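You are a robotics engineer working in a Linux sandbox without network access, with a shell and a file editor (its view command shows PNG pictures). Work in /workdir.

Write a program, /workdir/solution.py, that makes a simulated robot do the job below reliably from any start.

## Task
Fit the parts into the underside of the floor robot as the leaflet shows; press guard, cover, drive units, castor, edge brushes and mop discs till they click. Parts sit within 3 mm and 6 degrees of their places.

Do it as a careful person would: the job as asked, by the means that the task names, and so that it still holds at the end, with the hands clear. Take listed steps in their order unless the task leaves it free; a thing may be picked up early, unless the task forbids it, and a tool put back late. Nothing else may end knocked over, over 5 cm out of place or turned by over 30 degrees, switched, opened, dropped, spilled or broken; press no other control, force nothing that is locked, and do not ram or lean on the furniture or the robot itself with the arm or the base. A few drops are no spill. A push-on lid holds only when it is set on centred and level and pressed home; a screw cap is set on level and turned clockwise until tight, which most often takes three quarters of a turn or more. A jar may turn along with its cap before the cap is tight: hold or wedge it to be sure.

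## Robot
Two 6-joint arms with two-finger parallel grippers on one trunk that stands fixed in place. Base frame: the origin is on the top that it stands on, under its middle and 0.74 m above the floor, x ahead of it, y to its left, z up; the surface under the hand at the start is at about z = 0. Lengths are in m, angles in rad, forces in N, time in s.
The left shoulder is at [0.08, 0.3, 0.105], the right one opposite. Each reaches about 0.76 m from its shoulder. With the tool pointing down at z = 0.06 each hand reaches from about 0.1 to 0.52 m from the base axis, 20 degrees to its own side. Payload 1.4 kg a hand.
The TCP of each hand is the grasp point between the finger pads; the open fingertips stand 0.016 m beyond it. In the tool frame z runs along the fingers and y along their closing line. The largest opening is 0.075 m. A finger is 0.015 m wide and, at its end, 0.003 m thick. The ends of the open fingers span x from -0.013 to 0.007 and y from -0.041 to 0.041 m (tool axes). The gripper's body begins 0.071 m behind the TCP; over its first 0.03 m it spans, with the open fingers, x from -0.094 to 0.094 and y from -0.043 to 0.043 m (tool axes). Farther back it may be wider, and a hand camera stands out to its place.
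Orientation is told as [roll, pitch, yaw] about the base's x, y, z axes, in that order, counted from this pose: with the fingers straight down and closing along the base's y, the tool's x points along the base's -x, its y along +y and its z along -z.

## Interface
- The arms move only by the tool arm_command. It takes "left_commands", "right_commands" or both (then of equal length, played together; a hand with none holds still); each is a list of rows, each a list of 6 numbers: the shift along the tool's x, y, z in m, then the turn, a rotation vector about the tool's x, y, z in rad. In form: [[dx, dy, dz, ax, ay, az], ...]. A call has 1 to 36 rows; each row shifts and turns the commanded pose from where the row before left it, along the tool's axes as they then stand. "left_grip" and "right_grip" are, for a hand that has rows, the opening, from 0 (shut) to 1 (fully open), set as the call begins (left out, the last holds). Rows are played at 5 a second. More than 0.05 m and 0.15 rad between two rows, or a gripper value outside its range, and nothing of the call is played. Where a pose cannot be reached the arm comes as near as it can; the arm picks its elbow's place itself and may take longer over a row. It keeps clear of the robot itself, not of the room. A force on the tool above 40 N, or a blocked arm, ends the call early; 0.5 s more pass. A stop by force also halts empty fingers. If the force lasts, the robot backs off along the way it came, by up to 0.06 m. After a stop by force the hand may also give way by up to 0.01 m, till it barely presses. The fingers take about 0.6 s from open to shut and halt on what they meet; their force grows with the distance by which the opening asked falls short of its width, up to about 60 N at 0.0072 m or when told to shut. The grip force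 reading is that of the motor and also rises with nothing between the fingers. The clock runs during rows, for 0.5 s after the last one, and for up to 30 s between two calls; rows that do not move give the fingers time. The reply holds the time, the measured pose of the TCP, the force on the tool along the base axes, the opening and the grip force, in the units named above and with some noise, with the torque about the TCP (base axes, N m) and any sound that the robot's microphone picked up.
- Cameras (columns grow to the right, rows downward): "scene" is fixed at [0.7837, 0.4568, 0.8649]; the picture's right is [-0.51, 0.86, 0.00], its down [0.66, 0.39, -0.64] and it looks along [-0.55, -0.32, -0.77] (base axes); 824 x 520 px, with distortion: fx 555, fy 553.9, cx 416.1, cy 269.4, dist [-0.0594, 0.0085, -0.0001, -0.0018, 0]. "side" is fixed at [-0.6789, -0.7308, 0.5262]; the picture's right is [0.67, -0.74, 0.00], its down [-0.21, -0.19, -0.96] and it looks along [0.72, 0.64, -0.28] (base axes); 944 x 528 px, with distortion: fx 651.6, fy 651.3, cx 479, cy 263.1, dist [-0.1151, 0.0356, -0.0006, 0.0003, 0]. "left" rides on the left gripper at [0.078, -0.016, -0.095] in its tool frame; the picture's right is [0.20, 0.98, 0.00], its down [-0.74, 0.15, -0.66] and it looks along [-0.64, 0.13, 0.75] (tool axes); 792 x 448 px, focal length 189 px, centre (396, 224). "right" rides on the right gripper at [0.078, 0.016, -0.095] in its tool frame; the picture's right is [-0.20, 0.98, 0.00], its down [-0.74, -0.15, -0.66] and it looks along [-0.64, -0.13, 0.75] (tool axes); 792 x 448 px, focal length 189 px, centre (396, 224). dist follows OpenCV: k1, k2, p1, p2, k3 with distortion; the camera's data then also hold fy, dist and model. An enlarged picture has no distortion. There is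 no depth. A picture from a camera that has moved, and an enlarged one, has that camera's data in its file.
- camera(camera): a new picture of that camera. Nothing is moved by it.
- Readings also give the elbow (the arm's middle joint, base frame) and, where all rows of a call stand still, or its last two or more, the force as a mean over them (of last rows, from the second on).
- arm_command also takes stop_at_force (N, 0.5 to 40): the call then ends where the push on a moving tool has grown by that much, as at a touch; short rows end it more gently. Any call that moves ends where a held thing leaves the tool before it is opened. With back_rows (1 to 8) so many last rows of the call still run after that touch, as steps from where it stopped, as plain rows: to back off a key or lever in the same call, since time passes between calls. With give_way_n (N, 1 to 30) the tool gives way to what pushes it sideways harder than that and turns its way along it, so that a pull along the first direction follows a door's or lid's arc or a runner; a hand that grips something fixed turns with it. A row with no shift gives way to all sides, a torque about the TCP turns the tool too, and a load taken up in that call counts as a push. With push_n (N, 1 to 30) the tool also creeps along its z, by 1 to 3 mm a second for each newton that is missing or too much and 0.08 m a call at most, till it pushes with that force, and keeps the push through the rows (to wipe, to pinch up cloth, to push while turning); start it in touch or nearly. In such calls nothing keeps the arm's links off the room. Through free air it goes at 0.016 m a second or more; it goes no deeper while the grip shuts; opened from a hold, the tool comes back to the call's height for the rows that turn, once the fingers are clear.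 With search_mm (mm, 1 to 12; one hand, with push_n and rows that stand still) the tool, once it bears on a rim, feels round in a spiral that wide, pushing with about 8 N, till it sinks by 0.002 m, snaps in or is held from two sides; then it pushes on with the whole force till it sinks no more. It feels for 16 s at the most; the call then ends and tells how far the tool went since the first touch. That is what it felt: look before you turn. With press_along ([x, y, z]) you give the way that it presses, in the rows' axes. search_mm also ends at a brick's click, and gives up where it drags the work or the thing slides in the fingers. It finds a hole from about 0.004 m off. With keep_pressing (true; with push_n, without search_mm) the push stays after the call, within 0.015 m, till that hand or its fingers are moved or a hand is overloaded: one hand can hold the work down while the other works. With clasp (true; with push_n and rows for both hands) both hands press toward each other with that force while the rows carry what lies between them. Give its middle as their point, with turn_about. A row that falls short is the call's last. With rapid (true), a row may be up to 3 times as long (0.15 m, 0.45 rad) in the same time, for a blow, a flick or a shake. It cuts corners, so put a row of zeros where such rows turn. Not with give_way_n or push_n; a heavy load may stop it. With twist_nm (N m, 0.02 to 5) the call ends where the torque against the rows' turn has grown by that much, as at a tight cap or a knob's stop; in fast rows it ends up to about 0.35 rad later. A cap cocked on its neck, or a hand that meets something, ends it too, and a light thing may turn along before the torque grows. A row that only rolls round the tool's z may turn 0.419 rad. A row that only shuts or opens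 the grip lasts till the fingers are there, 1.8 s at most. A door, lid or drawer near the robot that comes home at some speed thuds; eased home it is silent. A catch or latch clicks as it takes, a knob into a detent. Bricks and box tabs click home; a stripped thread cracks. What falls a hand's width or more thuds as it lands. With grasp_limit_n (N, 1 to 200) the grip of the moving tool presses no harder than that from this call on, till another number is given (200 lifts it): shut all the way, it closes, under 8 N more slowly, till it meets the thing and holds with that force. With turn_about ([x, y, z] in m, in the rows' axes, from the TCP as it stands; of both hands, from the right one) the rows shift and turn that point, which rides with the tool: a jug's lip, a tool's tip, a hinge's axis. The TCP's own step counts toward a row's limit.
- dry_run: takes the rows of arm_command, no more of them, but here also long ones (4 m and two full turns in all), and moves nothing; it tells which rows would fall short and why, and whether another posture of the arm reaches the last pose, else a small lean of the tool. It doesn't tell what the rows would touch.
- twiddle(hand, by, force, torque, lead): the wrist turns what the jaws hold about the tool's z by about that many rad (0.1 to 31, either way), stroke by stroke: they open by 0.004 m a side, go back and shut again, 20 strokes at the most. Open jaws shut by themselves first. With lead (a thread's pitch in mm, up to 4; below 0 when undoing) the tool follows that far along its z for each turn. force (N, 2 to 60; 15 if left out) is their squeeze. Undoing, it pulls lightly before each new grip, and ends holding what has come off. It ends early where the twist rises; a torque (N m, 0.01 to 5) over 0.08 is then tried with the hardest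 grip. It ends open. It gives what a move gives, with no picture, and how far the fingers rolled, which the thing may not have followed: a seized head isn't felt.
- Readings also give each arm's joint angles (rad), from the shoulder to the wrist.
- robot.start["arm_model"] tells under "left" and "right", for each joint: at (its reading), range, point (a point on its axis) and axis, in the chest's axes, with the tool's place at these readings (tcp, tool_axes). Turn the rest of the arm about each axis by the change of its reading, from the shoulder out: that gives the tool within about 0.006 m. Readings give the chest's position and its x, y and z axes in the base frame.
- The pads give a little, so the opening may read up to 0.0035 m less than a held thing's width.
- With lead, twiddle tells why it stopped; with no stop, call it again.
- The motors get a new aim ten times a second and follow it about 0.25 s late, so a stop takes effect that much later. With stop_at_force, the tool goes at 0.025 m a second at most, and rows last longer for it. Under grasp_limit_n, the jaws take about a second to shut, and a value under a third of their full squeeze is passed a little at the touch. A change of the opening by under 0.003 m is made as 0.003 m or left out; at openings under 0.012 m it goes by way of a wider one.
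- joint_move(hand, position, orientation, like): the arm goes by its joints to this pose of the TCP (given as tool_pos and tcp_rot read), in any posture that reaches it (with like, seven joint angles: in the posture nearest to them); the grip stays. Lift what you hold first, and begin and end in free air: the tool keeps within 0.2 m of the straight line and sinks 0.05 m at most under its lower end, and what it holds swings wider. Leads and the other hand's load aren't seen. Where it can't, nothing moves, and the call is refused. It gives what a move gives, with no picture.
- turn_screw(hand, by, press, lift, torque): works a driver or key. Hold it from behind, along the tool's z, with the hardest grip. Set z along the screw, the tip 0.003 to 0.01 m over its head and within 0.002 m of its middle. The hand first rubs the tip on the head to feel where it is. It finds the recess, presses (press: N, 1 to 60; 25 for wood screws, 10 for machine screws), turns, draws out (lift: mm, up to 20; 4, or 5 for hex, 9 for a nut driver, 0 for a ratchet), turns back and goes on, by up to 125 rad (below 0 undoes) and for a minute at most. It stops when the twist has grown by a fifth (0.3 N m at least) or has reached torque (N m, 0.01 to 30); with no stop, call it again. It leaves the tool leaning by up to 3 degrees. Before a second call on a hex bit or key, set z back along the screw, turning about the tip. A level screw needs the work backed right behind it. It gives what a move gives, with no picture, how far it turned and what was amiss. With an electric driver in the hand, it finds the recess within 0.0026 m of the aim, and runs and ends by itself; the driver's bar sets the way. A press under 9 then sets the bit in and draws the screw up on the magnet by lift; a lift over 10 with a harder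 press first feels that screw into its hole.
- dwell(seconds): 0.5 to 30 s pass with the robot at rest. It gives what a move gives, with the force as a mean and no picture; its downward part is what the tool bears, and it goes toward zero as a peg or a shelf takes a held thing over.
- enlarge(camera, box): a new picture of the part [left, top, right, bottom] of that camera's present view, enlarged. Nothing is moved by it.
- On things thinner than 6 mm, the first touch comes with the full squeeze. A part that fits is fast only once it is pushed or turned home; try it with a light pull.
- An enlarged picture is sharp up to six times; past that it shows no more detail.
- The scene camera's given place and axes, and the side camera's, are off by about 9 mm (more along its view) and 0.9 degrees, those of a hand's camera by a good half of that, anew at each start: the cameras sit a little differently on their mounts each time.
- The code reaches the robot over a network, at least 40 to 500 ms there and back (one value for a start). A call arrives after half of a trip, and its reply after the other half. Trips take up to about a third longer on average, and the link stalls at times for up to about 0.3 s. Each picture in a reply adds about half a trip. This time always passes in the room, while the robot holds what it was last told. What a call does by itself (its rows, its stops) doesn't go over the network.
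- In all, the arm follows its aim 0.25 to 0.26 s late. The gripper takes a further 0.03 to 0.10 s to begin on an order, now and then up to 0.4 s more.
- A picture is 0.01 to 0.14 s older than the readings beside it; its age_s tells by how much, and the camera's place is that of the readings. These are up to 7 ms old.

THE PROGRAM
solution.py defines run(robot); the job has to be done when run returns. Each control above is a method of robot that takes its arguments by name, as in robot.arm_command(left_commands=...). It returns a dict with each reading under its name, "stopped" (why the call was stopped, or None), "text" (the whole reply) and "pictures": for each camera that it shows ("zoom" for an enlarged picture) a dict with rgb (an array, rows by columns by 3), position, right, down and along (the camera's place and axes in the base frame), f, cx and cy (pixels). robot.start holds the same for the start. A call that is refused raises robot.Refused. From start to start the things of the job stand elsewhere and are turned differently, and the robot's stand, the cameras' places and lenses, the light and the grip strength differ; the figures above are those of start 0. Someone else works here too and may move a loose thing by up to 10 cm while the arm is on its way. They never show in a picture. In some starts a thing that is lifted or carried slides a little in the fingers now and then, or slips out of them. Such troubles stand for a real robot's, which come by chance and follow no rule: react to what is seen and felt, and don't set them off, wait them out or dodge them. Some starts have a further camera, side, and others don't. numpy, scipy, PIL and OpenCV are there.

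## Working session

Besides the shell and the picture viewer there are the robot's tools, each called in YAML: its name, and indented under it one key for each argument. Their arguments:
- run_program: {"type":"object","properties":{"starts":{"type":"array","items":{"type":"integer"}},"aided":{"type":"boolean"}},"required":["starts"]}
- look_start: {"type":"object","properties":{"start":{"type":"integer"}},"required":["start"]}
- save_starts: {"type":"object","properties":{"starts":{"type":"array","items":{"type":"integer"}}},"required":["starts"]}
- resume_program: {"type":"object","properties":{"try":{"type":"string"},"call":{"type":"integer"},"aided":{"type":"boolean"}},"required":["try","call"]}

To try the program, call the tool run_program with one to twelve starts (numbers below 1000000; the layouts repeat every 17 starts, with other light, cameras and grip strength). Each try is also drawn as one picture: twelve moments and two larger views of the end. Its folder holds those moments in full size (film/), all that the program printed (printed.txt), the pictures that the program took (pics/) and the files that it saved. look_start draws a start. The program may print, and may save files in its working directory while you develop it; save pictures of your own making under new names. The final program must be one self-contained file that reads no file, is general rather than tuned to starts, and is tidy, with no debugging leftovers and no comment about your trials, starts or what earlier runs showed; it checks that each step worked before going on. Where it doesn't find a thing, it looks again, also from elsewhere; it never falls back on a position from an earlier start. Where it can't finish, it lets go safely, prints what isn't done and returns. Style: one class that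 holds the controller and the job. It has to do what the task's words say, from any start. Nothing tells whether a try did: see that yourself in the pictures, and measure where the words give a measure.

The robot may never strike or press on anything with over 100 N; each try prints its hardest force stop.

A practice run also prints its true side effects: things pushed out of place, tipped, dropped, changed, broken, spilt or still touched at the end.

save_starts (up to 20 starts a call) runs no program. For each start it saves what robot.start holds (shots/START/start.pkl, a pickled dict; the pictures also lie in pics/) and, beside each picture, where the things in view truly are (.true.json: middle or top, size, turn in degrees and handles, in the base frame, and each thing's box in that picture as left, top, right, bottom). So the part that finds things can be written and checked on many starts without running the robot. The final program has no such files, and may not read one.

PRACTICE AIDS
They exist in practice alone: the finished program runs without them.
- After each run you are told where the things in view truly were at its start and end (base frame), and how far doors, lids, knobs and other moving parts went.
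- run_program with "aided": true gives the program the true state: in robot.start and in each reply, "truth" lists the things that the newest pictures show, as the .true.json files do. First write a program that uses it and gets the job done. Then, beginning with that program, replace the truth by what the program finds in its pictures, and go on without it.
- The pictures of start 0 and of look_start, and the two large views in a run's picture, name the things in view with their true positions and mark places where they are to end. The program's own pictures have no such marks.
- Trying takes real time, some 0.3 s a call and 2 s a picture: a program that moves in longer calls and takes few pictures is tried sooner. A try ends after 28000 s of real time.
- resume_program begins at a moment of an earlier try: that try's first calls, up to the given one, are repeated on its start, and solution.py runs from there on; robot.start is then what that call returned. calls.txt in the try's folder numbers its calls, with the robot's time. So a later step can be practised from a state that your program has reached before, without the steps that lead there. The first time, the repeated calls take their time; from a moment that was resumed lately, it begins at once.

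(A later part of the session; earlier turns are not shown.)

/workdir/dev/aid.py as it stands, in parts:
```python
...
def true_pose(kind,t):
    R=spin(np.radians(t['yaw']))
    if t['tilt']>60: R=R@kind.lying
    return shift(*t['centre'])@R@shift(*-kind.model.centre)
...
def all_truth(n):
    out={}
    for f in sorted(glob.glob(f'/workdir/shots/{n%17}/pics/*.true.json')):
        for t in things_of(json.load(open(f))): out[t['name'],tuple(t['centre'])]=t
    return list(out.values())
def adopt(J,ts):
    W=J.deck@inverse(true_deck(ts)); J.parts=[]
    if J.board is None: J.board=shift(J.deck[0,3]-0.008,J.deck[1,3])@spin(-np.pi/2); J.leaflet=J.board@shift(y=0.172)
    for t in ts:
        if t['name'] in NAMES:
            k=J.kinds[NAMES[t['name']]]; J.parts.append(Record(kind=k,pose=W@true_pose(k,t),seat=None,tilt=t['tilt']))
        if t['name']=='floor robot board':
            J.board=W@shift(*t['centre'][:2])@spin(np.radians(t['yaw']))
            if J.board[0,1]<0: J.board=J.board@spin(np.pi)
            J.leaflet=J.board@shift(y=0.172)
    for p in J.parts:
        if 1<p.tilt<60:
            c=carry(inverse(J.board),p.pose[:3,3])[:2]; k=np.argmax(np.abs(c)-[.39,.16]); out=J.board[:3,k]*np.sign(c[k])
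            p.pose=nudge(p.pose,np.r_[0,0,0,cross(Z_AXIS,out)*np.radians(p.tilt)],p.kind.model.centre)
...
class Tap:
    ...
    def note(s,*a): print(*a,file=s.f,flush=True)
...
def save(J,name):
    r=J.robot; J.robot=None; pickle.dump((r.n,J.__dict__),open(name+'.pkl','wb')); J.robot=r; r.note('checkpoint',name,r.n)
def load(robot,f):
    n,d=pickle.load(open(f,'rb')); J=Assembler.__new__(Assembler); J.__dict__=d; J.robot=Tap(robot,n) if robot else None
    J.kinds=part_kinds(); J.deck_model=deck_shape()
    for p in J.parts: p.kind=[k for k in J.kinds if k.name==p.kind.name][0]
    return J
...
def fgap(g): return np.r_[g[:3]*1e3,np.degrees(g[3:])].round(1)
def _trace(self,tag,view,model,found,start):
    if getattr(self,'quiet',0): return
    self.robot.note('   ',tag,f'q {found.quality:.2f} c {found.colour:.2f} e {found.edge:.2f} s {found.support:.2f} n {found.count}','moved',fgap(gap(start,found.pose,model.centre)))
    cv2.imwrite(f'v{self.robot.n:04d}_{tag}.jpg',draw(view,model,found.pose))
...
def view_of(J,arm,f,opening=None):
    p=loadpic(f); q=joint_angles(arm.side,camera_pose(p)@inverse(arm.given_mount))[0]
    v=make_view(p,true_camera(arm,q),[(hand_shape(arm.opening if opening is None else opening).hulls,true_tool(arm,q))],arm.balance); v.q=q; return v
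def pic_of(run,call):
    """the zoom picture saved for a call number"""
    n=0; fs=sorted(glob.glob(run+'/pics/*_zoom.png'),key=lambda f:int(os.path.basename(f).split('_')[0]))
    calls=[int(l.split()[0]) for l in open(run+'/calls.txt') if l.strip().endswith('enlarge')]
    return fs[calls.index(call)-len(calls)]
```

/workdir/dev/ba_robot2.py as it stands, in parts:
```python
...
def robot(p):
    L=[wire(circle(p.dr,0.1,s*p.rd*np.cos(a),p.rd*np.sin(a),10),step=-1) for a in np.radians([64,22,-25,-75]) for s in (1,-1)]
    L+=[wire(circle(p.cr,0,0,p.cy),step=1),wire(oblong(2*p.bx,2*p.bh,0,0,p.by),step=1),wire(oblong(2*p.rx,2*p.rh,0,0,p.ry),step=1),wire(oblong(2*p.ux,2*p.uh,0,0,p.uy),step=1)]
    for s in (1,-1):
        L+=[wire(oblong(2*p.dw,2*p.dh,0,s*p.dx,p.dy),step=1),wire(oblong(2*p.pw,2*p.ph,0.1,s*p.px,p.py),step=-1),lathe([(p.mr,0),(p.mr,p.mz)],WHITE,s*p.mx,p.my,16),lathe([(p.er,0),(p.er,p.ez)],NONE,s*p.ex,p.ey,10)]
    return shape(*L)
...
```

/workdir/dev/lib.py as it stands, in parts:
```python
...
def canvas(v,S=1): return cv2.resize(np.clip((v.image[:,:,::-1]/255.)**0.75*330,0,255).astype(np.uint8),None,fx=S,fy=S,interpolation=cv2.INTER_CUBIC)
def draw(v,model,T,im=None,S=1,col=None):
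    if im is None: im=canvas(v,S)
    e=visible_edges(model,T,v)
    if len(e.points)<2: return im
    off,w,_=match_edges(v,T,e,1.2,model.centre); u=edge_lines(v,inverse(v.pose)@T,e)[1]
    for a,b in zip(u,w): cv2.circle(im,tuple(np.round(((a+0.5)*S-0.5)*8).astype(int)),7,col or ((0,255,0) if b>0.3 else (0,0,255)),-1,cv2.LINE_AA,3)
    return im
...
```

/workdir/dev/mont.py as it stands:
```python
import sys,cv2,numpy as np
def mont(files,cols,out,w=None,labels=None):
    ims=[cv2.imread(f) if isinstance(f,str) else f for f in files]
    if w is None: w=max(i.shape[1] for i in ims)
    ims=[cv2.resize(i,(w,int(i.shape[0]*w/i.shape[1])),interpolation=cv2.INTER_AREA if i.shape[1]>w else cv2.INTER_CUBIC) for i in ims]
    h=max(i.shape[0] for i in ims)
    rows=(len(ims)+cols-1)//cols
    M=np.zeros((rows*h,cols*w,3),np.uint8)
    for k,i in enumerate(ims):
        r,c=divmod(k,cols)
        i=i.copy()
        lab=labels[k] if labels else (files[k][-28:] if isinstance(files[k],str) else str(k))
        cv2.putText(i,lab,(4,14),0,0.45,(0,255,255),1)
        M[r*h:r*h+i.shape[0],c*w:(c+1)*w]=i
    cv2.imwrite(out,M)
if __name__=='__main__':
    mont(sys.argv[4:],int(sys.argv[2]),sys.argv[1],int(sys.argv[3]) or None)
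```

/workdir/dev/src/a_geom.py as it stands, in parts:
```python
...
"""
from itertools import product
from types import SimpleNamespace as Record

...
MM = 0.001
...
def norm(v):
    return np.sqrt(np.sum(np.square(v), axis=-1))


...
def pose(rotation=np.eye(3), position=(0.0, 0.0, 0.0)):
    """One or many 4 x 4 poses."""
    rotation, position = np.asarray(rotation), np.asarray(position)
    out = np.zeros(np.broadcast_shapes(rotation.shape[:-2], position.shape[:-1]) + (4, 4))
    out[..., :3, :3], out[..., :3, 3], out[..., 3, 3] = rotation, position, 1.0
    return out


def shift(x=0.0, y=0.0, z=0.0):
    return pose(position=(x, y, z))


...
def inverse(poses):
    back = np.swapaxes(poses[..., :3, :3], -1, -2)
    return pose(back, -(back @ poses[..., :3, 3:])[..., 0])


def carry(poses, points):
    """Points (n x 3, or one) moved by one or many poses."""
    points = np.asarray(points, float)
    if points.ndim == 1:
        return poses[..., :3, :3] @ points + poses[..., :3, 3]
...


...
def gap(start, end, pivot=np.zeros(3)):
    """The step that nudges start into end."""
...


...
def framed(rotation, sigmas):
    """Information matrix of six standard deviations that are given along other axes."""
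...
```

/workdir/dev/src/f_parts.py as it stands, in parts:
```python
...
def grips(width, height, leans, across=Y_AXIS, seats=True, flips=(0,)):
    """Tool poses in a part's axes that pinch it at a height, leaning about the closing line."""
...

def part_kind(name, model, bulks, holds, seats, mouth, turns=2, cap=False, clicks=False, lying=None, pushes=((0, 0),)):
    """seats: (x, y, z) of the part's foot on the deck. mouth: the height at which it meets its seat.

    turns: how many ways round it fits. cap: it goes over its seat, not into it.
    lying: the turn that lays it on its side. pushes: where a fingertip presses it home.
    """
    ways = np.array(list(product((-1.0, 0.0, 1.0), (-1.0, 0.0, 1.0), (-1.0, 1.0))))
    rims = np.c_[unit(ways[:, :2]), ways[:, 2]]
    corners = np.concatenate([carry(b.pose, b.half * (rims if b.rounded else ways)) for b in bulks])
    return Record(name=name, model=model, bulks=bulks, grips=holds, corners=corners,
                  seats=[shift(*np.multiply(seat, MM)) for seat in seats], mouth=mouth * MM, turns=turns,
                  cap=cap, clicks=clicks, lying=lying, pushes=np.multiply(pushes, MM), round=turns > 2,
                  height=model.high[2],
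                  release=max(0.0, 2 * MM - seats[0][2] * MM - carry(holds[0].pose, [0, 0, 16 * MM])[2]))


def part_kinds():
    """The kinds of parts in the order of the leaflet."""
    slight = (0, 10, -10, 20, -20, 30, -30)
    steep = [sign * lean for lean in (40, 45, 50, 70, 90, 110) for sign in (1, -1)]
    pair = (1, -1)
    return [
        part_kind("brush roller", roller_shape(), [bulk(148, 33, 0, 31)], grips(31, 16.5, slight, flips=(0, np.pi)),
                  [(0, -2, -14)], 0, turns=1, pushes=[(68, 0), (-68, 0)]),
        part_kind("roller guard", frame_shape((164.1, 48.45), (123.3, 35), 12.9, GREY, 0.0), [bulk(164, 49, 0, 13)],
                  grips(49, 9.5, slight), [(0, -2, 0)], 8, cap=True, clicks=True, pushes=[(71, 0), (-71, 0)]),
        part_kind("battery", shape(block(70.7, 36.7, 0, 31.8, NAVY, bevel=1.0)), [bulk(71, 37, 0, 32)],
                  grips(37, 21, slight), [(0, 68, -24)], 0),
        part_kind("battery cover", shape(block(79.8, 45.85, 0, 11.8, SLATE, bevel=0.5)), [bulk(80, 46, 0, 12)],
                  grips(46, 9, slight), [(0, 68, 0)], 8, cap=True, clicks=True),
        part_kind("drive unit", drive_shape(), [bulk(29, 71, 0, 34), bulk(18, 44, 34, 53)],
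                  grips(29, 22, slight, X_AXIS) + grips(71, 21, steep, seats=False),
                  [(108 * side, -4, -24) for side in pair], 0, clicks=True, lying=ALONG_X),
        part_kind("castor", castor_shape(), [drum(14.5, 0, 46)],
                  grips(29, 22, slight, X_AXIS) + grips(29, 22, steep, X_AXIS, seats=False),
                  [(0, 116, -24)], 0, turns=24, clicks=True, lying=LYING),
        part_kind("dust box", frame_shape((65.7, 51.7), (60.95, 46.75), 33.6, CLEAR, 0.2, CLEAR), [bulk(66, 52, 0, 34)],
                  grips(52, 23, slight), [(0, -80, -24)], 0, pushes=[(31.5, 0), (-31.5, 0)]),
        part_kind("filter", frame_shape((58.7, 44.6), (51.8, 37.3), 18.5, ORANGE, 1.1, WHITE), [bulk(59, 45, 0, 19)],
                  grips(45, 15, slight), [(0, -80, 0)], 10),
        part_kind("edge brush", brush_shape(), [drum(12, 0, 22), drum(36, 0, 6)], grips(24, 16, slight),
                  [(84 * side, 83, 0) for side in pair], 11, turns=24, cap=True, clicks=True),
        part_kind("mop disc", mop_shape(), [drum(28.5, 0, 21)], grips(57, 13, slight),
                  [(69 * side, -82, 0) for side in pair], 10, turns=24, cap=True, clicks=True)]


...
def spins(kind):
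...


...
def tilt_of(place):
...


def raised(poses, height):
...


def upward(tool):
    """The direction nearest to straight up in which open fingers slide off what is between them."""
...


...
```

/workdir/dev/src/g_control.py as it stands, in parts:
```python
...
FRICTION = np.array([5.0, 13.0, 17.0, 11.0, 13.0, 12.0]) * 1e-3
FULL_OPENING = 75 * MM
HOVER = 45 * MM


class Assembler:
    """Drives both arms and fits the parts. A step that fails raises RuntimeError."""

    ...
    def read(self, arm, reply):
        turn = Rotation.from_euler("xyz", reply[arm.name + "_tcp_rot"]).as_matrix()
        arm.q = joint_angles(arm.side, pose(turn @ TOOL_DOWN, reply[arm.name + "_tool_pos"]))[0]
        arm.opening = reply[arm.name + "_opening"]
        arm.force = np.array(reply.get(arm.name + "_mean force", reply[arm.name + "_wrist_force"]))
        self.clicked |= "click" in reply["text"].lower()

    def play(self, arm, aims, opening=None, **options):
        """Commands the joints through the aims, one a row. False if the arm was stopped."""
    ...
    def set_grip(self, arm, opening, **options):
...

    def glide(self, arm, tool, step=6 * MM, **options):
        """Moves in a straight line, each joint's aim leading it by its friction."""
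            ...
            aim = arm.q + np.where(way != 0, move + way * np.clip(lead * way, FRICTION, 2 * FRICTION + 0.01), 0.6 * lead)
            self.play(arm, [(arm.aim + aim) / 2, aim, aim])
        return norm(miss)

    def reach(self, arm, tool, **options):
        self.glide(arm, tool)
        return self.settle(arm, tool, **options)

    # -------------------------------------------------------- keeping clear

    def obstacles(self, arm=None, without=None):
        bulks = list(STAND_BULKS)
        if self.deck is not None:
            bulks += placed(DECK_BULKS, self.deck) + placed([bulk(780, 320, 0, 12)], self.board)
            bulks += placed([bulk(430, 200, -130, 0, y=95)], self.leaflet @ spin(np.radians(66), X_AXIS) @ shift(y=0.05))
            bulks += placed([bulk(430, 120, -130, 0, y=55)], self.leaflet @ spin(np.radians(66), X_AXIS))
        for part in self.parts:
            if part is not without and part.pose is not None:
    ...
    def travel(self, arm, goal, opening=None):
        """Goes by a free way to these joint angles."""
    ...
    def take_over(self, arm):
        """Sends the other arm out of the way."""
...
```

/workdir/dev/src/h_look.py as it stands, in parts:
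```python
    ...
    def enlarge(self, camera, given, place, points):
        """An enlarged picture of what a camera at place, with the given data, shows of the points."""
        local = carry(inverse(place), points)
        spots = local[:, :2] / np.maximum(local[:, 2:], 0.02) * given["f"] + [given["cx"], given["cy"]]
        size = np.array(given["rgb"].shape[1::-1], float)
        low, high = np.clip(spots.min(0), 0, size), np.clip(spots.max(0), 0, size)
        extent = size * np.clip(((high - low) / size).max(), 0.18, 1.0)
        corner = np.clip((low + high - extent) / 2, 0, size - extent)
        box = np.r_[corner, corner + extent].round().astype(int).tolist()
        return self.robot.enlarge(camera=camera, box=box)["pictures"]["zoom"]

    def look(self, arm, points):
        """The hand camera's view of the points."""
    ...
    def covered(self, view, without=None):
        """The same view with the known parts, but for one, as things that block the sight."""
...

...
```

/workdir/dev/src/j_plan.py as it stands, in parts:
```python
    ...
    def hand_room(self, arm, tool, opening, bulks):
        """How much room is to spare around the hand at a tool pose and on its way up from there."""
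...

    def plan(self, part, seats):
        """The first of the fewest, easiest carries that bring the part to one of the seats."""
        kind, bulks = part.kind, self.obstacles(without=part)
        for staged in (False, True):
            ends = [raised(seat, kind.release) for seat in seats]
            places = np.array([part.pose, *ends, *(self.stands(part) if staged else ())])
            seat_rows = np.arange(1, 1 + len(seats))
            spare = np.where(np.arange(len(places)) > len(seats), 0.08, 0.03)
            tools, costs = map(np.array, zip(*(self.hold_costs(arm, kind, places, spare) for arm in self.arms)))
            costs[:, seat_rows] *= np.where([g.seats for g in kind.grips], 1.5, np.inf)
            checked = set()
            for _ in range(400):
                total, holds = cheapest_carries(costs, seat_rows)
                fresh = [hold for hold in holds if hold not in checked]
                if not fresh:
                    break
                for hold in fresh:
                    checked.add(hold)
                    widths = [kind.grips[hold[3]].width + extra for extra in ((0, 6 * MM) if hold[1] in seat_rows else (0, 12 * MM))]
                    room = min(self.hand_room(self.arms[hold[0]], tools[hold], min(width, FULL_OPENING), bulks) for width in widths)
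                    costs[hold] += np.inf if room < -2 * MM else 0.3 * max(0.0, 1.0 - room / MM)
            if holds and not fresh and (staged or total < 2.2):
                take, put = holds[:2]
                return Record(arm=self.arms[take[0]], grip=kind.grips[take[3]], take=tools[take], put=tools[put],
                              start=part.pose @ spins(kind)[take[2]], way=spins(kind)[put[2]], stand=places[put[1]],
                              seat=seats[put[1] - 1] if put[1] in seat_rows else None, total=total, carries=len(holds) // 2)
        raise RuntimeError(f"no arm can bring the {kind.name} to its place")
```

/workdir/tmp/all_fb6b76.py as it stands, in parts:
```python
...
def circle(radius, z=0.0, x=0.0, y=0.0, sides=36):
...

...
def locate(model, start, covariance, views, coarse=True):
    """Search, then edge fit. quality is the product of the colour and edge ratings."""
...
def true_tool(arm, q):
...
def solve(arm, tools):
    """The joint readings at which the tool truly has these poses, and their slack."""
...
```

```bash
cd /workdir
python3 - <<'E'
def sub(f,a,b,n=1):
    s=open(f).read(); assert a in s,(f,a); open(f,'w').write(s.replace(a,b) if n==0 else s.replace(a,b,n))
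f='dev/src/g_control.py'
sub(f,"FULL_OPENING = 75 * MM\n","STIFFNESS = np.array([80.0, 80.0, 80.0, 10.0, 10.0, 10.0])\nFULL_OPENING = 75 * MM\nSQUEEZE = 45.0\n")
sub(f,'''        self.clicked |= "click" in reply["text"].lower()
''','''        self.listen(reply)

    def listen(self, reply):
        heard = reply["text"].lower().partition("heard:")[2]
        self.clicked |= "snap" in heard or "click" in heard
''')
sub(f,'''        arm.force = np.array(reply.get(arm.name + "_mean force", reply[arm.name + "_wrist_force"]))
''','''        arm.push = reply[arm.name + "_wrist_force"][2]
''')
sub(f,'''    # -------------------------------------------------------- keeping clear
''','''    def lift(self, arm, height=HOVER):
        tool = true_tool(arm, arm.q)
        self.glide(arm, shift(*height * upward(tool)) @ tool)

    def levers(self, arm, point):
        """How a point of the tool rises with each joint."""
        return gap(true_tool(arm, arm.q), true_tool(arm, arm.q + 1e-6 * np.eye(6)), point)[:, 2] / 1e-6

    def dip(self, arm, depth, point):
        """Sinks a little by the shoulder alone, which hardly moves the tool sideways."""
        turns = np.linspace(0, -depth / self.levers(arm, point)[1], 5) + FRICTION[1]
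        self.play(arm, (arm.q + arm.aim) / 2 * (np.arange(6) != 1) + np.outer(arm.q[1] + turns, np.arange(6) == 1))

    def bear_down(self, arm, point, forces, until):
        """Presses straight down with a point of the tool, by growing forces, until a condition holds."""
        base, levers = arm.q, self.levers(arm, point)
        for force in forces:
            if until():
                break
            aim = base - levers * force / STIFFNESS - FRICTION * np.tanh(levers / 0.03)
            if not self.play(arm, [(arm.aim + aim) / 2, aim, aim]) or arm.push > 36:
                break
        self.play(arm, np.linspace(arm.aim, arm.q, 4)[1:])
        return until()

    # -------------------------------------------------------- keeping clear
''')
f='dev/src/h_look.py'
sub(f,'''        return self.robot.enlarge(camera=camera, box=box)["pictures"]["zoom"]
''','''        reply = self.robot.enlarge(camera=camera, box=box)
        self.listen(reply)
        return reply["pictures"]["zoom"]
''')
f='dev/src/j_plan.py'
sub(f,'''                return Record(arm=self.arms[take[0]], grip=kind.grips[take[3]], take=tools[take], put=tools[put],
                              start=part.pose @ spins(kind)[take[2]], way=spins(kind)[put[2]], stand=places[put[1]],
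                              seat=seats[put[1] - 1] if put[1] in seat_rows else None, total=total, carries=len(holds) // 2)
''','''                seat = seats[put[1] - 1] if put[1] in seat_rows else None
                return Record(part=part, arm=self.arms[take[0]], grip=kind.grips[take[3]], seat=seat, total=total,
                              start=part.pose @ spins(kind)[take[2]], way=spins(kind)[put[2]], stand=places[put[1]])
''')
sub(f,"ends = [raised(seat, kind.release) for seat in seats]","ends = [raised(self.deck @ seat, kind.release) for seat in seats]")
f='dev/src/f_parts.py'
sub(f,"lying=None, pushes=((0, 0),)):","lying=None, span=5):")
sub(f,"pushes: where a fingertip presses it home.","span: the opening of the fingertips that press on its top.")
sub(f,"pushes=np.multiply(pushes, MM)","span=span * MM")
sub(f,", pushes=[(68, 0), (-68, 0)]",""); sub(f,"pushes=[(71, 0), (-71, 0)]","span=39"); sub(f,"pushes=[(31.5, 0), (-31.5, 0)]","span=46.5")
sub(f,"[(0, -80, 0)], 10),","[(0, -80, 0)], 10, span=38),")
sub(f,'''[(0, 68, -24)], 0),''','''[(0, 68, -24)], 0, span=15),''')
sub(f,'''[(0, 68, 0)], 8, cap=True, clicks=True),''','''[(0, 68, 0)], 8, clicks=True, span=20),''')
sub(f,"cap=True, ","",0); sub(f,"turns=2, cap=False, ","turns=2, "); sub(f,"cap=cap, ",""); sub(f," cap: it goes over its seat, not into it.","")
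sub(f,"mouth: the height at which it meets its seat.","mouth: the height over the deck at which it enters.")
sub(f,'''[(84 * side, 83, 0) for side in pair], 11,''','''[(84 * side, 83, 0) for side in pair], 10.5,''')
sub(f,"mouth=mouth * MM","mouth=(mouth - seats[0][2]) * MM")
sub('dev/aid.py',"Record(kind=k,pose=W@true_pose(k,t),seat=None,tilt=t['tilt'])","Record(kind=k,pose=W@true_pose(k,t),seat=None,tilt=t['tilt'],clicked=False,presses=0)")
E
cat > dev/src/k_job.py <<'E'

    # -------------------------------------------------------- parts in view

    def sight_part(self, arm, part, sigmas, axes=np.eye(3), coarse=True):
        """Looks at a part and fits its model, starting from where it should be."""
        kind = part.kind
        margin = 2.5 * max(sigmas[:3]) + 6 * MM
        corners = kind.corners + margin * np.sign(kind.corners - kind.model.centre)
        view = self.covered(self.look(arm, carry(part.pose, corners)), part)
        view.blockers.append((self.deck_model.hulls, self.deck))
        covariance = np.linalg.inv(framed(axes, sigmas))
        if kind.round:
            keep = np.eye(6)
            keep[3:, 3:] -= 0.99 * np.outer(part.pose[:3, 2], part.pose[:3, 2])
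            covariance = keep @ covariance @ keep.T
        found = locate(kind.model, part.pose, covariance, [view], coarse)
        self.trace("part", view, kind.model, found, part.pose)
        return found

    def sight_loose(self, arm, part, sigmas, coarse=True):
        found = self.sight_part(arm, part, sigmas, coarse=coarse)
        if found.quality < SEEN:
            self.lose(part, "is not where it was")
        part.pose = found.pose

    def sight_held(self, arm):
        """Measures how the held part sits in the fingers."""
        part, tool = arm.part, true_tool(arm, arm.q)
        part.pose = tool @ arm.held
        if abs(arm.opening - arm.width) < 5 * MM:
            for sigmas in ([2 * MM, 0.6 * MM, 2.5 * MM, 0.02, 0.06, 0.02], [6 * MM, MM, 6 * MM, 0.04, 0.25, 0.04]):
                found = self.sight_part(arm, part, sigmas, tool[:3, :3])
                if found.edge > 0.68:
                    break
            if found.quality > SEEN:
                part.pose, arm.held = found.pose, inverse(tool) @ found.pose
                return
        raise RuntimeError(f"the {part.kind.name} is not held as it should be")

    def deck_here(self, arm):
        """The floor robot's pose as this arm's camera sees it from where it is."""
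        view = self.covered(self.look(arm, carry(self.deck, circle(0.14))))
        found = locate(self.deck_model, self.deck, np.diag([3 * MM] * 3 + [0.015] * 3) ** 2, [view])
        self.trace("deck", view, self.deck_model, found, self.deck)
        if found.edge < 0.6:
            raise RuntimeError("the floor robot is not where it was")
        return found.pose

    def lose(self, part, why):
        part.last, part.pose = part.pose, None
        raise RuntimeError(f"the {part.kind.name} {why}")

    # -------------------------------------------------------- carrying

    def pick(self, move):
        part, arm, grip = move.part, move.arm, move.grip
        part.pose = move.start
        rise = upward(part.pose @ grip.pose)
        tips = carry(grip.pose, FINGERTIPS)
        above = (part.kind.corners @ part.pose[:3, :3].T @ rise).max() - (tips @ part.pose[:3, :3].T @ rise).min()
        self.take_over(arm)
        hover = shift(*max(HOVER, above + 15 * MM) * rise) @ part.pose @ grip.pose
        self.travel(arm, solve(arm, hover)[0], move.opening)
        self.sight_loose(arm, part, [4 * MM, 4 * MM, 2 * MM, 0.025, 0.025, 0.08])
        self.reach(arm, shift(*(min(above, 20 * MM) + 4 * MM) * rise) @ part.pose @ grip.pose, tolerance=1.5 * MM)
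        self.sight_loose(arm, part, [1.5 * MM, 1.5 * MM, MM, 0.02, 0.02, 0.03], coarse=False)
        self.reach(arm, part.pose @ grip.pose, tolerance=1.5 * MM, tries=3)
        self.set_grip(arm, 0.0, grasp_limit_n=SQUEEZE)
        arm.part, arm.width, arm.held = part, grip.width, inverse(true_tool(arm, arm.q)) @ part.pose
        part.clicked, part.presses = False, 0
        if abs(arm.opening - arm.width) < 5 * MM:
            self.glide(arm, raised(true_tool(arm, arm.q), 25 * MM))
        self.sight_held(arm)

    def let_go(self, arm):
        arm.part.pose = true_tool(arm, arm.q) @ arm.held
        self.set_grip(arm, arm.width + 8 * MM)
        arm.part = None
        self.lift(arm)

    def set_down(self, arm, place):
        part = arm.part
        self.travel(arm, solve(arm, raised(place, 25 * MM) @ inverse(arm.held))[0])
        self.sight_held(arm)
        self.reach(arm, raised(place, 3 * MM) @ inverse(arm.held), tolerance=2 * MM, tries=3)
        foot = carry(true_tool(arm, arm.q) @ arm.held, part.kind.corners)[:, 2].min()
        self.dip(arm, foot - carry(place, part.kind.corners)[:, 2].min() + 3 * MM, carry(arm.held, part.kind.model.centre))
        self.let_go(arm)
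        part.pose = place

    # -------------------------------------------------------- fitting

    def align(self, arm, seat, height, tolerance=0.9 * MM):
        """Brings the held part to a height over its seat and returns the seat as seen from there."""
        kind = arm.part.kind
        weights = [1, 1, 0.4, 0.02, 0.02, 0 if kind.round else kind.model.radius]
        for attempt in range(4):
            self.sight_held(arm)
            seen = self.deck_here(arm) @ seat
            miss = gap(arm.part.pose, raised(seen, height))
            self.trace("miss", miss)
            if attempt == 3 or norm(miss * weights) < tolerance * (1 + 0.4 * attempt):
                return seen
            self.reach(arm, raised(seen, height) @ inverse(arm.held), tolerance=tolerance, pivot=arm.held[:3, 3], tries=4)

    def insert(self, arm, seat):
        """Lowers the held part into its seat as far as the fingers allow, and lets go."""
        part, kind = arm.part, arm.part.kind
        self.travel(arm, solve(arm, raised(self.deck @ seat, kind.mouth + 22 * MM) @ inverse(arm.held))[0])
        for _ in range(4):
            seen = self.align(arm, seat, kind.mouth + 3 * MM)
            release = max(0.0, 2.5 * MM - carry(seat @ inverse(arm.held), FINGERTIPS)[:, 2].min())
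            foot = arm.held[:3, 3]

            def height():
                return carry(true_tool(arm, arm.q), foot)[2] - seen[2, 3]

            def entered():
                return height() < max(kind.mouth - 4.5 * MM, release + 2 * MM)

            self.clicked = False
            self.dip(arm, height() - kind.mouth + 5.5 * MM, foot)
            self.trace("dipped", gap(raised(seen, kind.mouth), true_tool(arm, arm.q) @ arm.held))
            if entered() or self.bear_down(arm, foot, (3, 6, 9), entered):
                self.glide(arm, raised(seen, release - MM) @ inverse(arm.held), 3 * MM)
                self.trace("down", gap(raised(seen, release), true_tool(arm, arm.q) @ arm.held))
                if kind.clicks and release < 2 * MM:
                    self.bear_down(arm, foot, PRESSES[:-2], lambda: self.clicked)
                part.clicked = self.clicked
                return self.let_go(arm)
            self.glide(arm, raised(seen, kind.mouth + 8 * MM) @ inverse(arm.held))
        raise RuntimeError(f"the {kind.name} does not go in")

    def press_home(self, part, seat):
        """Presses on the top of a part that lies in its seat with the fingertips."""
        kind = part.kind
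        part.presses += 1
        arm, tool, tip = self.plan_press(part, seat)
        self.take_over(arm)
        self.travel(arm, solve(arm, raised(self.deck @ tool, 30 * MM))[0], kind.span)
        top = self.deck_here(arm) @ tool
        proud = max(0.0, carry(inverse(self.deck @ seat) @ part.pose, kind.model.corners)[:, 2].max() - kind.height)
        self.reach(arm, raised(top, proud + 4 * MM), tolerance=1.2 * MM, pivot=tip)
        self.clicked = False
        self.dip(arm, proud + 6 * MM, tip)
        self.bear_down(arm, tip, PRESSES if kind.clicks else PRESSES[:2], lambda: self.clicked)
        part.clicked |= self.clicked
        self.lift(arm, 35 * MM)
        self.set_grip(arm, FULL_OPENING)
        return arm

    def check_seat(self, arm, part, seat):
        """Measures how a part lies in its seat and marks it as fitted if it is home."""
        kind = part.kind
        deck = self.deck_here(arm)
        tries = []
        for height in (0.0, kind.mouth):
            part.pose = raised(deck @ seat, height)
            tries.append(self.sight_part(arm, part, [1.5 * MM, 1.5 * MM, 2 * MM + height / 3] + [0.02 + 4 * height] * 2 + [0.02]))
            if tries[-1].edge > 0.72:
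                break
        found = max(tries, key=lambda found: found.quality)
        part.pose = self.deck @ inverse(deck) @ found.pose
        miss = gap(self.deck @ seat, part.pose, kind.model.centre)
        self.trace("seated", miss)
        if part.clicked or (found.quality > SEEN and norm(miss[:3]) < 2.3 * MM and norm(miss[3:5]) < 0.07
                            and (not kind.clicks or part.presses > 1)):
            part.seat, part.pose = seat, self.deck @ seat
        elif found.quality < SEEN:
            self.lose(part, "is not in its place")

    def advance(self, kind):
        """Takes the next step toward fitting a part of this kind."""
        loose = [part for part in self.parts if part.kind is kind and part.seat is None]
        taken = [part.seat[:3, 3] for part in self.parts if part.kind is kind and part.seat is not None]
        seats = [seat for seat in kind.seats if all(norm(seat[:3, 3] - spot) > MM for spot in taken)]
        for part in loose:
            if part.pose is None:
                self.search(part)
        for part, seat in product(loose, seats):
            relative = inverse(self.deck @ seat) @ part.pose
            way = spins(kind)[np.argmin(tilt_of(relative) + norm(gap(spins(kind), relative)[:, 3:]))]
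            miss = gap(way, relative)
            if norm(miss[:2]) < 3 * MM and miss[2] < kind.mouth - 2 * MM and norm(miss[3:]) < 0.2 and part.presses < 2:
                return self.check_seat(self.press_home(part, seat @ way), part, seat @ way)
        move = self.best_move(loose, seats)
        self.trace("move", move)
        self.pick(move)
        if move.seat is None:
            return self.set_down(move.arm, move.stand @ move.way)
        self.insert(move.arm, move.seat @ move.way)
        self.check_seat(move.arm, move.part, move.seat @ move.way)

    def trace(self, *args):
        pass
E
cat >> dev/src/j_plan.py <<'E'

    def best_move(self, parts, seats):
        moves = []
        for part in parts:
            with suppress(RuntimeError):
                moves.append(self.plan(part, seats))
        if not moves:
            raise RuntimeError(f"no arm can bring the {parts[0].kind.name} to its place")
        return min(moves, key=lambda move: move.total)

    def plan_press(self, part, seat):
        """The arm, its tool pose on the deck and the point of the tool that press on a part's top."""
        kind, options = part.kind, []
        turns = (seat @ spins(kind)[:, None] @ np.array([g.pose for g in kind.grips if g.seats])).reshape(-1, 4, 4)
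        tips = np.outer(np.tanh(-turns[:, 2, 0] / 0.1), [5 * MM, 0, 0]) + [0, 0, 16 * MM]
        tools = pose(turns[:, :3, :3], carry(seat, [0, 0, kind.height])) @ pose(position=-tips)
        for arm in self.arms:
            slack = np.minimum(*(solve(arm, raised(self.deck @ tools, height))[1] for height in (0, HOVER)))
            costs = np.arccos(np.clip(-tools[:, 2, 2], -1, 1)) + np.exp(-slack / 0.08) + 0.2 * (norm(arm.q - arm.rest) < 0.15)
            options += [(cost, arm, tool, tip) for cost, tool, tip, spare in zip(costs, tools, tips, slack) if spare > 0.02]
        bulks = self.obstacles(without=part)
        for _, arm, tool, tip in sorted(options, key=lambda option: option[0]):
            if self.hand_room(arm, self.deck @ tool, kind.span, bulks) > -2 * MM:
                return arm, tool, tip
        raise RuntimeError(f"no arm can press on the {kind.name}")
E
python3 - <<'E'
def sub(f,a,b,n=1):
    s=open(f).read(); assert a in s,(f,a); open(f,'w').write(s.replace(a,b) if n==0 else s.replace(a,b,n))
sub('dev/src/a_geom.py',"from itertools import product\n","from contextlib import suppress\nfrom itertools import product\n")
sub('dev/src/g_control.py',"HOVER = 45 * MM\n","HOVER = 45 * MM\nFINGERTIPS = np.array([(-6, 0, 16), (6, 0, 16)]) * MM\nPRESSES = (8, 12, 16, 20, 24, 28, 32, 36)\nSEEN = 0.3\n")
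sub('dev/src/j_plan.py',"seat=seat, total=total,\n","seat=seat, total=total,\n                              opening=min(kind.grips[take[3]].width + 16 * MM, FULL_OPENING),\n")
s=open('dev/aid.py').read(); s=s[:s.index('def _trace')]+'''def _trace(self,tag,*a):
    if self.robot is None or not hasattr(self.robot,'note'): return
    if len(a)==4:
        view,model,found,start=a
        self.robot.note('   ',tag,f'q {found.quality:.2f} c {found.colour:.2f} e {found.edge:.2f} n {found.count}',fgap(gap(start,found.pose,model.centre)))
        cv2.imwrite(f'v{self.robot.n:04d}_{tag}.jpg',draw(view,model,found.pose),[1,80])
    elif tag=='move':
        m=a[0]; self.robot.note('>>',self.robot.n,m.part.kind.name,m.arm.name,f'lean {np.degrees(m.grip.lean):.0f} total {m.total:.1f} from',(m.start[:3,3]*1e3).round(),f'tilt {np.degrees(tilt_of(m.start)):.0f} to','seat' if m.seat is not None else f'{(m.stand[:3,3]*1e3).round()} tilt {np.degrees(tilt_of(m.stand)):.0f}')
    elif isinstance(a[0],np.ndarray): self.robot.note(' >',self.robot.n,tag,fgap(a[0]))
    else: self.robot.note('>>',self.robot.n,tag,*a)
Assembler.trace=_trace
'''
open('dev/aid.py','w').write(s)
E
cat > solution.py <<'E'
import sys; sys.path.insert(0,'/workdir/dev')
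from aid import *
def run(robot):
    J=load(robot,'/workdir/runs/018_start0/prep.pkl'); adopt(J,all_truth(0))
    for k in J.kinds:
        for i in range(8):
            if all(p.seat is not None for p in J.parts if p.kind is k): break
            save(J,f'c{J.robot.n}'); J.advance(k)
E
```

```text
(no output)
```

resume_program:
  try: "018_start0"
  call: 56

```text
start 0: the program crashed; ended at 626 s after 262 calls; force stops 0; side effects: none; picture: runs/019_start0/film.png
truly, at the start (base frame, m): floor robot middle [0.343, 0.17, 0.049], turned -90.0 degrees; brush roller middle [0.455, 0.416, 0.028], turned 101.0 degrees; battery pack middle [0.292, 0.421, 0.028], turned 178.0 degrees; dust box middle [0.33, -0.04, 0.029], turned -90.0 degrees; filter cassette middle [0.485, -0.18, 0.022], turned -17.0 degrees; roller guard middle [0.375, 0.44, 0.019], turned -90.0 degrees; battery cover middle [0.195, 0.39, 0.018], turned 149.0 degrees; drive unit middle [0.435, -0.02, 0.039], turned -90.0 degrees; edge brush middle [0.287, 0.5, 0.023], turned -90.0 degrees; mop disc middle [0.144, -0.072, 0.011], turned -118.0 degrees; drive unit middle [0.427, -0.09, 0.026], turned 44.0 degrees; edge brush middle [0.207, 0.534, 0.023], turned -81.0 degrees; mop disc middle [0.256, -0.038, 0.023], turned -6.0 degrees; ball castor middle [0.382, -0.191, 0.026], turned -141.0 degrees; floor robot board middle [0.335, 0.17, 0.006], turned -90.0 degrees; floor robot leaflet middle [0.612, 0.173, 0.133], turned -91.0 degrees
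truly, at the end (base frame, m): floor robot middle [0.343, 0.17, 0.049], turned -90.0 degrees; brush roller middle [0.341, 0.17, 0.076], turned -90.0 degrees; battery pack middle [0.411, 0.17, 0.066], turned -90.0 degrees; dust box middle [0.335, -0.02, 0.029], turned -96.0 degrees; filter cassette middle [0.485, -0.18, 0.022], turned -17.0 degrees; roller guard middle [0.341, 0.17, 0.081], turned 90.0 degrees; battery cover middle [0.411, 0.17, 0.08], turned 90.0 degrees; drive unit middle [0.339, 0.278, 0.077], turned -90.0 degrees; edge brush middle [0.287, 0.5, 0.023], turned -90.0 degrees; mop disc middle [0.144, -0.072, 0.011], turned -118.0 degrees; drive unit middle [0.287, 0.36, 0.039], turned 141.0 degrees; edge brush middle [0.207, 0.534, 0.023], turned -81.0 degrees; mop disc middle [0.256, -0.038, 0.023], turned -7.0 degrees; ball castor middle [0.382, -0.19, 0.026], turned 131.0 degrees; floor robot board middle [0.335, 0.17, 0.006], turned -90.0 degrees; floor robot leaflet middle [0.612, 0.173, 0.133], turned -91.0 degrees
truly, parts that move: teal card box right side turns from 90 (shut) to 0 (open) degrees: 0 at the start, 0 to 0 on the way, 0 at the end; teal card box right back ear turns from 90 (shut) to 0 (open) degrees: 0 at the start, 0 to 0 on the way, 0 at the end; teal card box right front ear turns from 90 (shut) to 0 (open) degrees: -0 at the start, -0 to -0 on the way, -0 at the end
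Traceback (most recent call last):
  File "solution.py", line 8, in run
    save(J,f'c{J.robot.n}'); J.advance(k)
                             ~~~~~~~~~^^^
  File "/workdir/dev/../tmp/all_9b52e9.py", line 1480, in advance
    self.insert(move.arm, move.seat @ move.way)
    ~~~~~~~~~~~^^^^^^^^^^^^^^^^^^^^^^^^^^^^^^^^
  File "/workdir/dev/../tmp/all_9b52e9.py", line 1398, in insert
    self.travel(arm, solve(arm, raised(self.deck @ seat, kind.mouth + 22 * MM) @ inverse(arm.held))[0])
    ~~~~~~~~~~~^^^^^^^^^^^^^^^^^^^^^^^^^^^^^^^^^^^^^^^^^^^^^^^^^^^^^^^^^^^^^^^^^^^^^^^^^^^^^^^^^^^^^^^^
  File "/workdir/dev/../tmp/all_9b52e9.py", line 1040, in travel
    raise RuntimeError(f"the {arm.name} arm was stopped on its way")
RuntimeError: the left arm was stopped on its way
```

```bash
cd /workdir/runs/019_start0; grep -E "^ ?>|heard|stopped" log.txt | cut -c1-150 | grep -v miss
```

```text
>> 56 brush roller left lean 10 total 1.2 from [456. 425.  12.] tilt 0 to seat
 > 83 dipped [-0.4 -0.3 -1.8  0.3  0.7 -0. ]
 > 86 down [-0.6  0.6 -2.4  0.1  0.6 -0. ]
 > 90 seated [-0.6  0.4  0.4  0.   0.5  0.1]
>> 90 roller guard left lean 10 total 1.1 from [376. 448.  13.] tilt 0 to seat
 > 110 dipped [ 0.1 -0.2 -3.9  0.3  0.9 -0. ]
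 > 119 dipped [-0.5 -0.  -3.5  0.3  1.3 -0.1]
 > 123 down [ 1.2 -0.1  2.  -0.3 -0.6  0. ]
127 arm_command left_commands=3 z 89.0 F [-0.5, 0.2, 22.7] op 0.048 41.3  heard: snap
 > 132 seated [ 0.2 -0.6  1.5  0.2 -0.1 -0.2]
>> 132 battery left lean 10 total 1.3 from [293. 429.  12.] tilt 0 to seat
 > 164 dipped [-1.2  0.5 -4.3  0.6  2.1  0.1]
 > 167 down [-1.5  0.4 -3.3  0.4  0.9  0.1]
 > 171 seated [ 0.5 -0.1  0.6 -0.2  0.4  0.4]
>> 171 battery cover left lean 10 total 1.2 from [196. 397.  12.] tilt 0 to seat
 > 199 dipped [-0.3  0.9 -6.6  0.   1.5  0.1]
 > 200 down [-0.5 -0.5 -0.3 -0.1  0.5 -0.1]
204 arm_command left_commands=3 z 87.6 F [-2.3, -1.3, 20.9] op 0.0453 41.6  heard: snap
 > 209 seated [-0.3  0.2 -0.3 -0.  -0.3 -0.1]
>> 209 drive unit left lean -20 total 1.7 from [440. -11.  13.] tilt 0 to seat
 > 235 dipped [-0.8  0.5 -5.2 -0.4  1.9  0. ]
 > 236 down [-0.6  0.2 -3.  -0.2  0.5 -0. ]
 > 240 seated [-0.3 -0.2  1.4  0.  -0.2  0.1]
249 arm_command left_commands=3 z 117.4 F [-0.5, 0.5, 21.0] op 0.0053 0.0  heard: snap
 > 254 seated [-0.3  0.   0.3 -0.  -0.7  0.1]
>> 254 drive unit right lean -110 total 5.0 from [414. -99.  26.] tilt 90 to [ 240. -146.   27.] tilt 90
>> 277 drive unit left lean 45 total 3.7 from [ 240. -146.   27.] tilt 90 to [270. 360.  12.] tilt 0
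>> 302 drive unit left lean -10 total 1.2 from [270. 360.  12.] tilt 0 to seat
318 arm_command left_commands=7 z 171.9 F [-0.8, -0.5, -1.4] op 0.0 1.2 stopped in row 6 (left hand): the held thing left the tool; the commanded pose
```

```bash
cd /workdir/runs/019_start0; ls v02[1-9]*part.jpg | tr '\n' ' '; python3 ../../dev/mont.py /workdir/tmp/m1.png 4 420 $(ls v021[0-9]_part.jpg | head -2) $(ls v02[5-9][0-9]_part.jpg | head -10)
```

```text
v0213_part.jpg v0218_part.jpg v0223_part.jpg v0226_part.jpg v0233_part.jpg v0240_part.jpg v0254_part.jpg v0257_part.jpg v0262_part.jpg v0267_part.jpg v0270_part.jpg v0280_part.jpg v0285_part.jpg v0291_part.jpg v0296_part.jpg 
```

View /workdir/runs/019_start0/film.png

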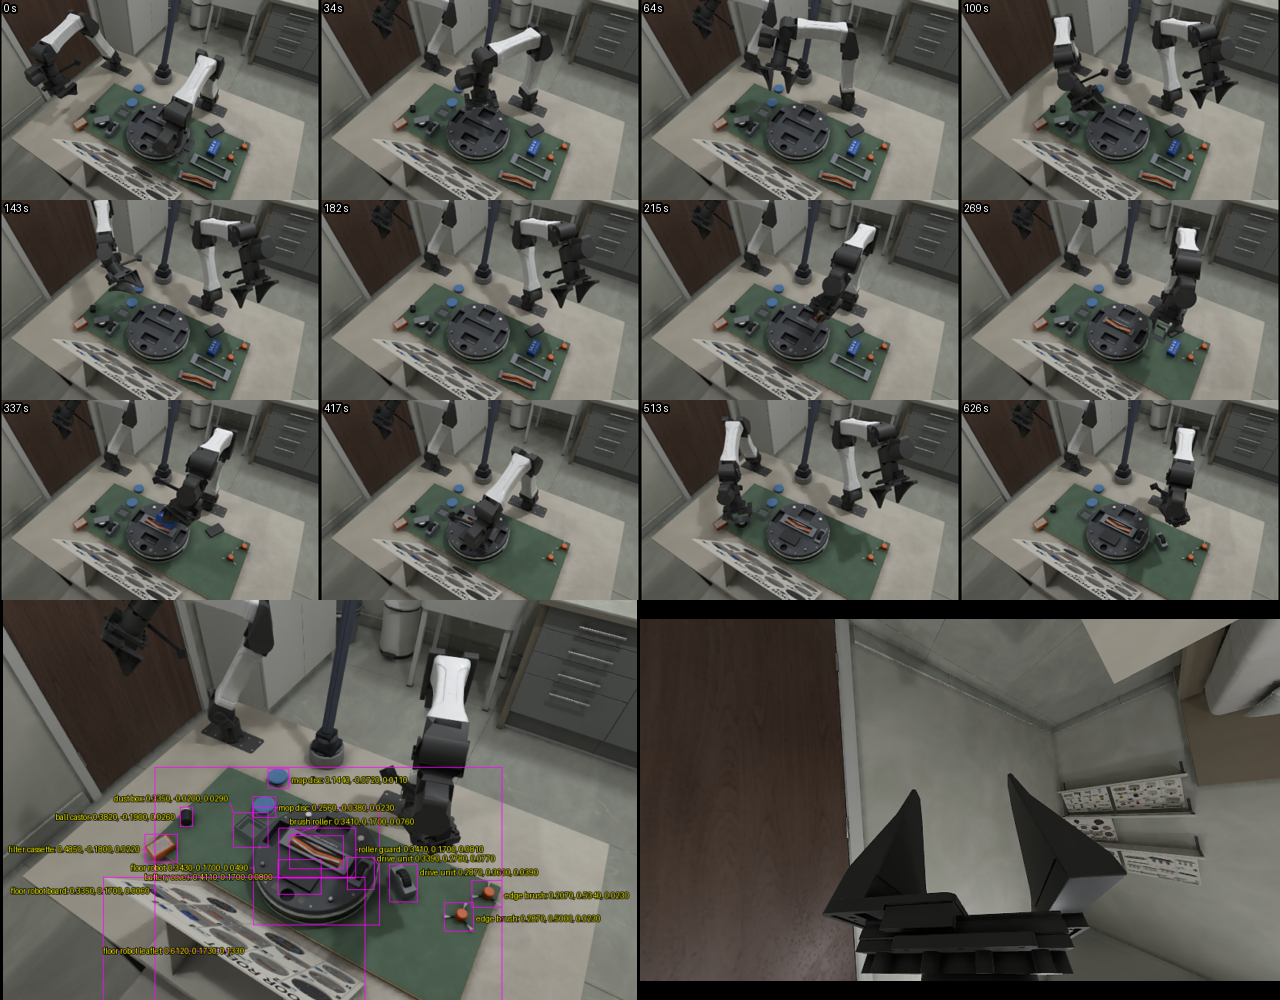

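View /workdir/tmp/m1.png

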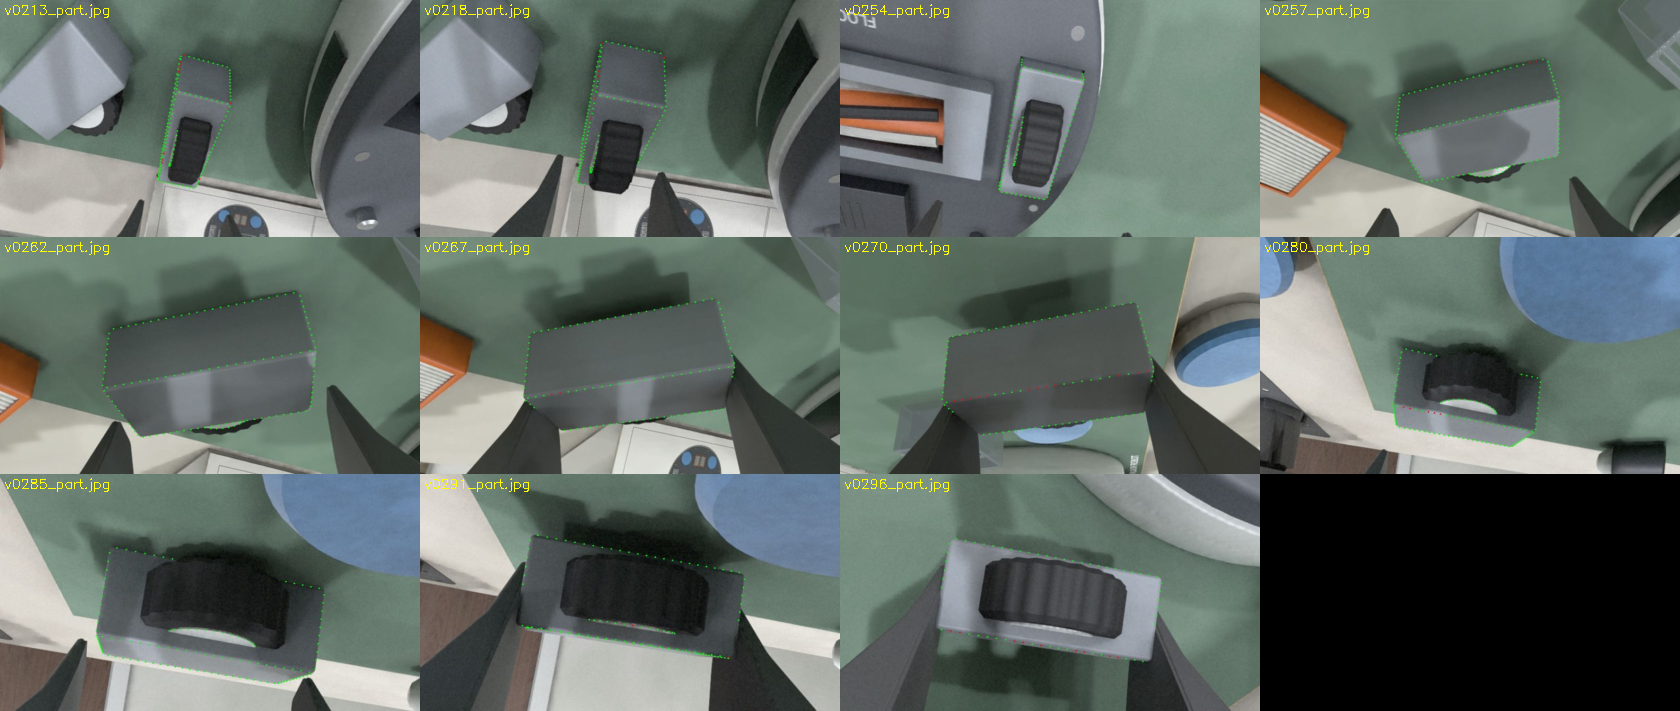

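```bash
cd /workdir/dev; cat > t.py <<'E'
from aid import *
R='/workdir/runs/019_start0'; J=load(None,R+'/c254.pkl'); box=[p for p in J.parts if p.kind.name=='dust box'][0]; ims=[]
for c,a in ((257,1),(262,1),(270,1)):
    v=view_of(J,J.arms[a],pic_of(R,c),.075); im=canvas(v)
    for T,col in ((box.pose,(0,0,255)),(shift(.005,.02)@box.pose,(0,255,255))): draw(v,box.kind.model,T,im,col=col)
    ims.append(im)
mont(ims,3,'../tmp/m1.png',600)
E
python3 t.py; sed -n '/checkpoint c254/,/checkpoint c302/p' ../runs/019_start0/log.txt | grep arm_command | cut -c1-90 | grep -vE "commands=3 "
```

```text
255 arm_command left_commands=15 z 266.0 F [0.8, 0.5, 1.0] op 0.075 0.1  
256 arm_command right_commands=25 z 82.9 F [-1.7, -1.8, -0.7] op 0.075 0.0  
258 arm_command right_commands=7 z 55.8 F [1.5, 0.1, 1.8] op 0.075 0.1  
263 arm_command right_commands=6 z 36.7 F [-0.4, -0.2, 1.1] op 0.075 0.1  
265 arm_command right_commands=4 grasp_limit_n=45.0 right_grip=0.0 z 35.3 F [-0.2, -0.7, 3
266 arm_command right_commands=7 z 50.5 F [-0.4, -0.6, -1.8] op 0.0703 41.0  
268 arm_command right_commands=11 z 214.1 F [1.3, 0.2, 0.3] op 0.0703 41.4  
269 arm_command right_commands=10 z 59.3 F [-0.2, 0.0, -0.3] op 0.0703 41.2  
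271 arm_command right_commands=6 z 36.6 F [0.7, -0.5, 2.2] op 0.0703 40.7  
275 arm_command right_commands=5 z 35.9 F [-0.4, -0.4, 0.2] op 0.0703 41.5  
276 arm_command right_commands=4 right_grip=1.0 z 35.4 F [0.1, -0.4, -0.7] op 0.075 0.0  
277 arm_command right_commands=10 z 78.8 F [-0.2, 0.9, -1.4] op 0.075 0.1  
278 arm_command right_commands=30 z 267.3 F [0.0, -0.2, -1.3] op 0.075 0.0  
279 arm_command left_commands=36 z 74.0 F [0.2, -0.1, 0.5] op 0.075 0.1  
281 arm_command left_commands=6 z 57.4 F [0.5, -0.2, 2.1] op 0.075 0.1  
286 arm_command left_commands=6 z 33.9 F [-0.3, -0.4, 0.9] op 0.075 0.1  
289 arm_command left_commands=4 grasp_limit_n=45.0 left_grip=0.0 z 31.7 F [-0.5, 0.3, 1.7]
290 arm_command left_commands=7 z 40.9 F [-0.8, -0.5, -2.2] op 0.0703 43.6  
292 arm_command left_commands=4 z 55.4 F [-0.2, -0.2, -2.6] op 0.0703 43.9  
293 arm_command left_commands=20 z 199.3 F [0.7, 0.1, -2.0] op 0.0703 43.2  
294 arm_command left_commands=34 z 88.6 F [1.0, 1.7, -2.4] op 0.0703 43.1  
297 arm_command left_commands=5 z 40.2 F [-1.0, 2.0, 2.6] op 0.0703 43.3  
300 arm_command left_commands=5 z 40.6 F [-2.9, 0.8, 3.2] op 0.0703 43.2  
301 arm_command left_commands=4 left_grip=1.0 z 39.5 F [-1.0, -1.1, 0.1] op 0.075 0.1  
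302 arm_command left_commands=10 z 83.9 F [-0.2, 0.3, -0.2] op 0.075 0.0  Traceback (most recent call last):
  File "/workdir/dev/t.py", line 4, in <module>
    v=view_of(J,J.arms[a],pic_of(R,c),.075); im=canvas(v)
      ^^^^^^^
NameError: name 'view_of' is not defined
```

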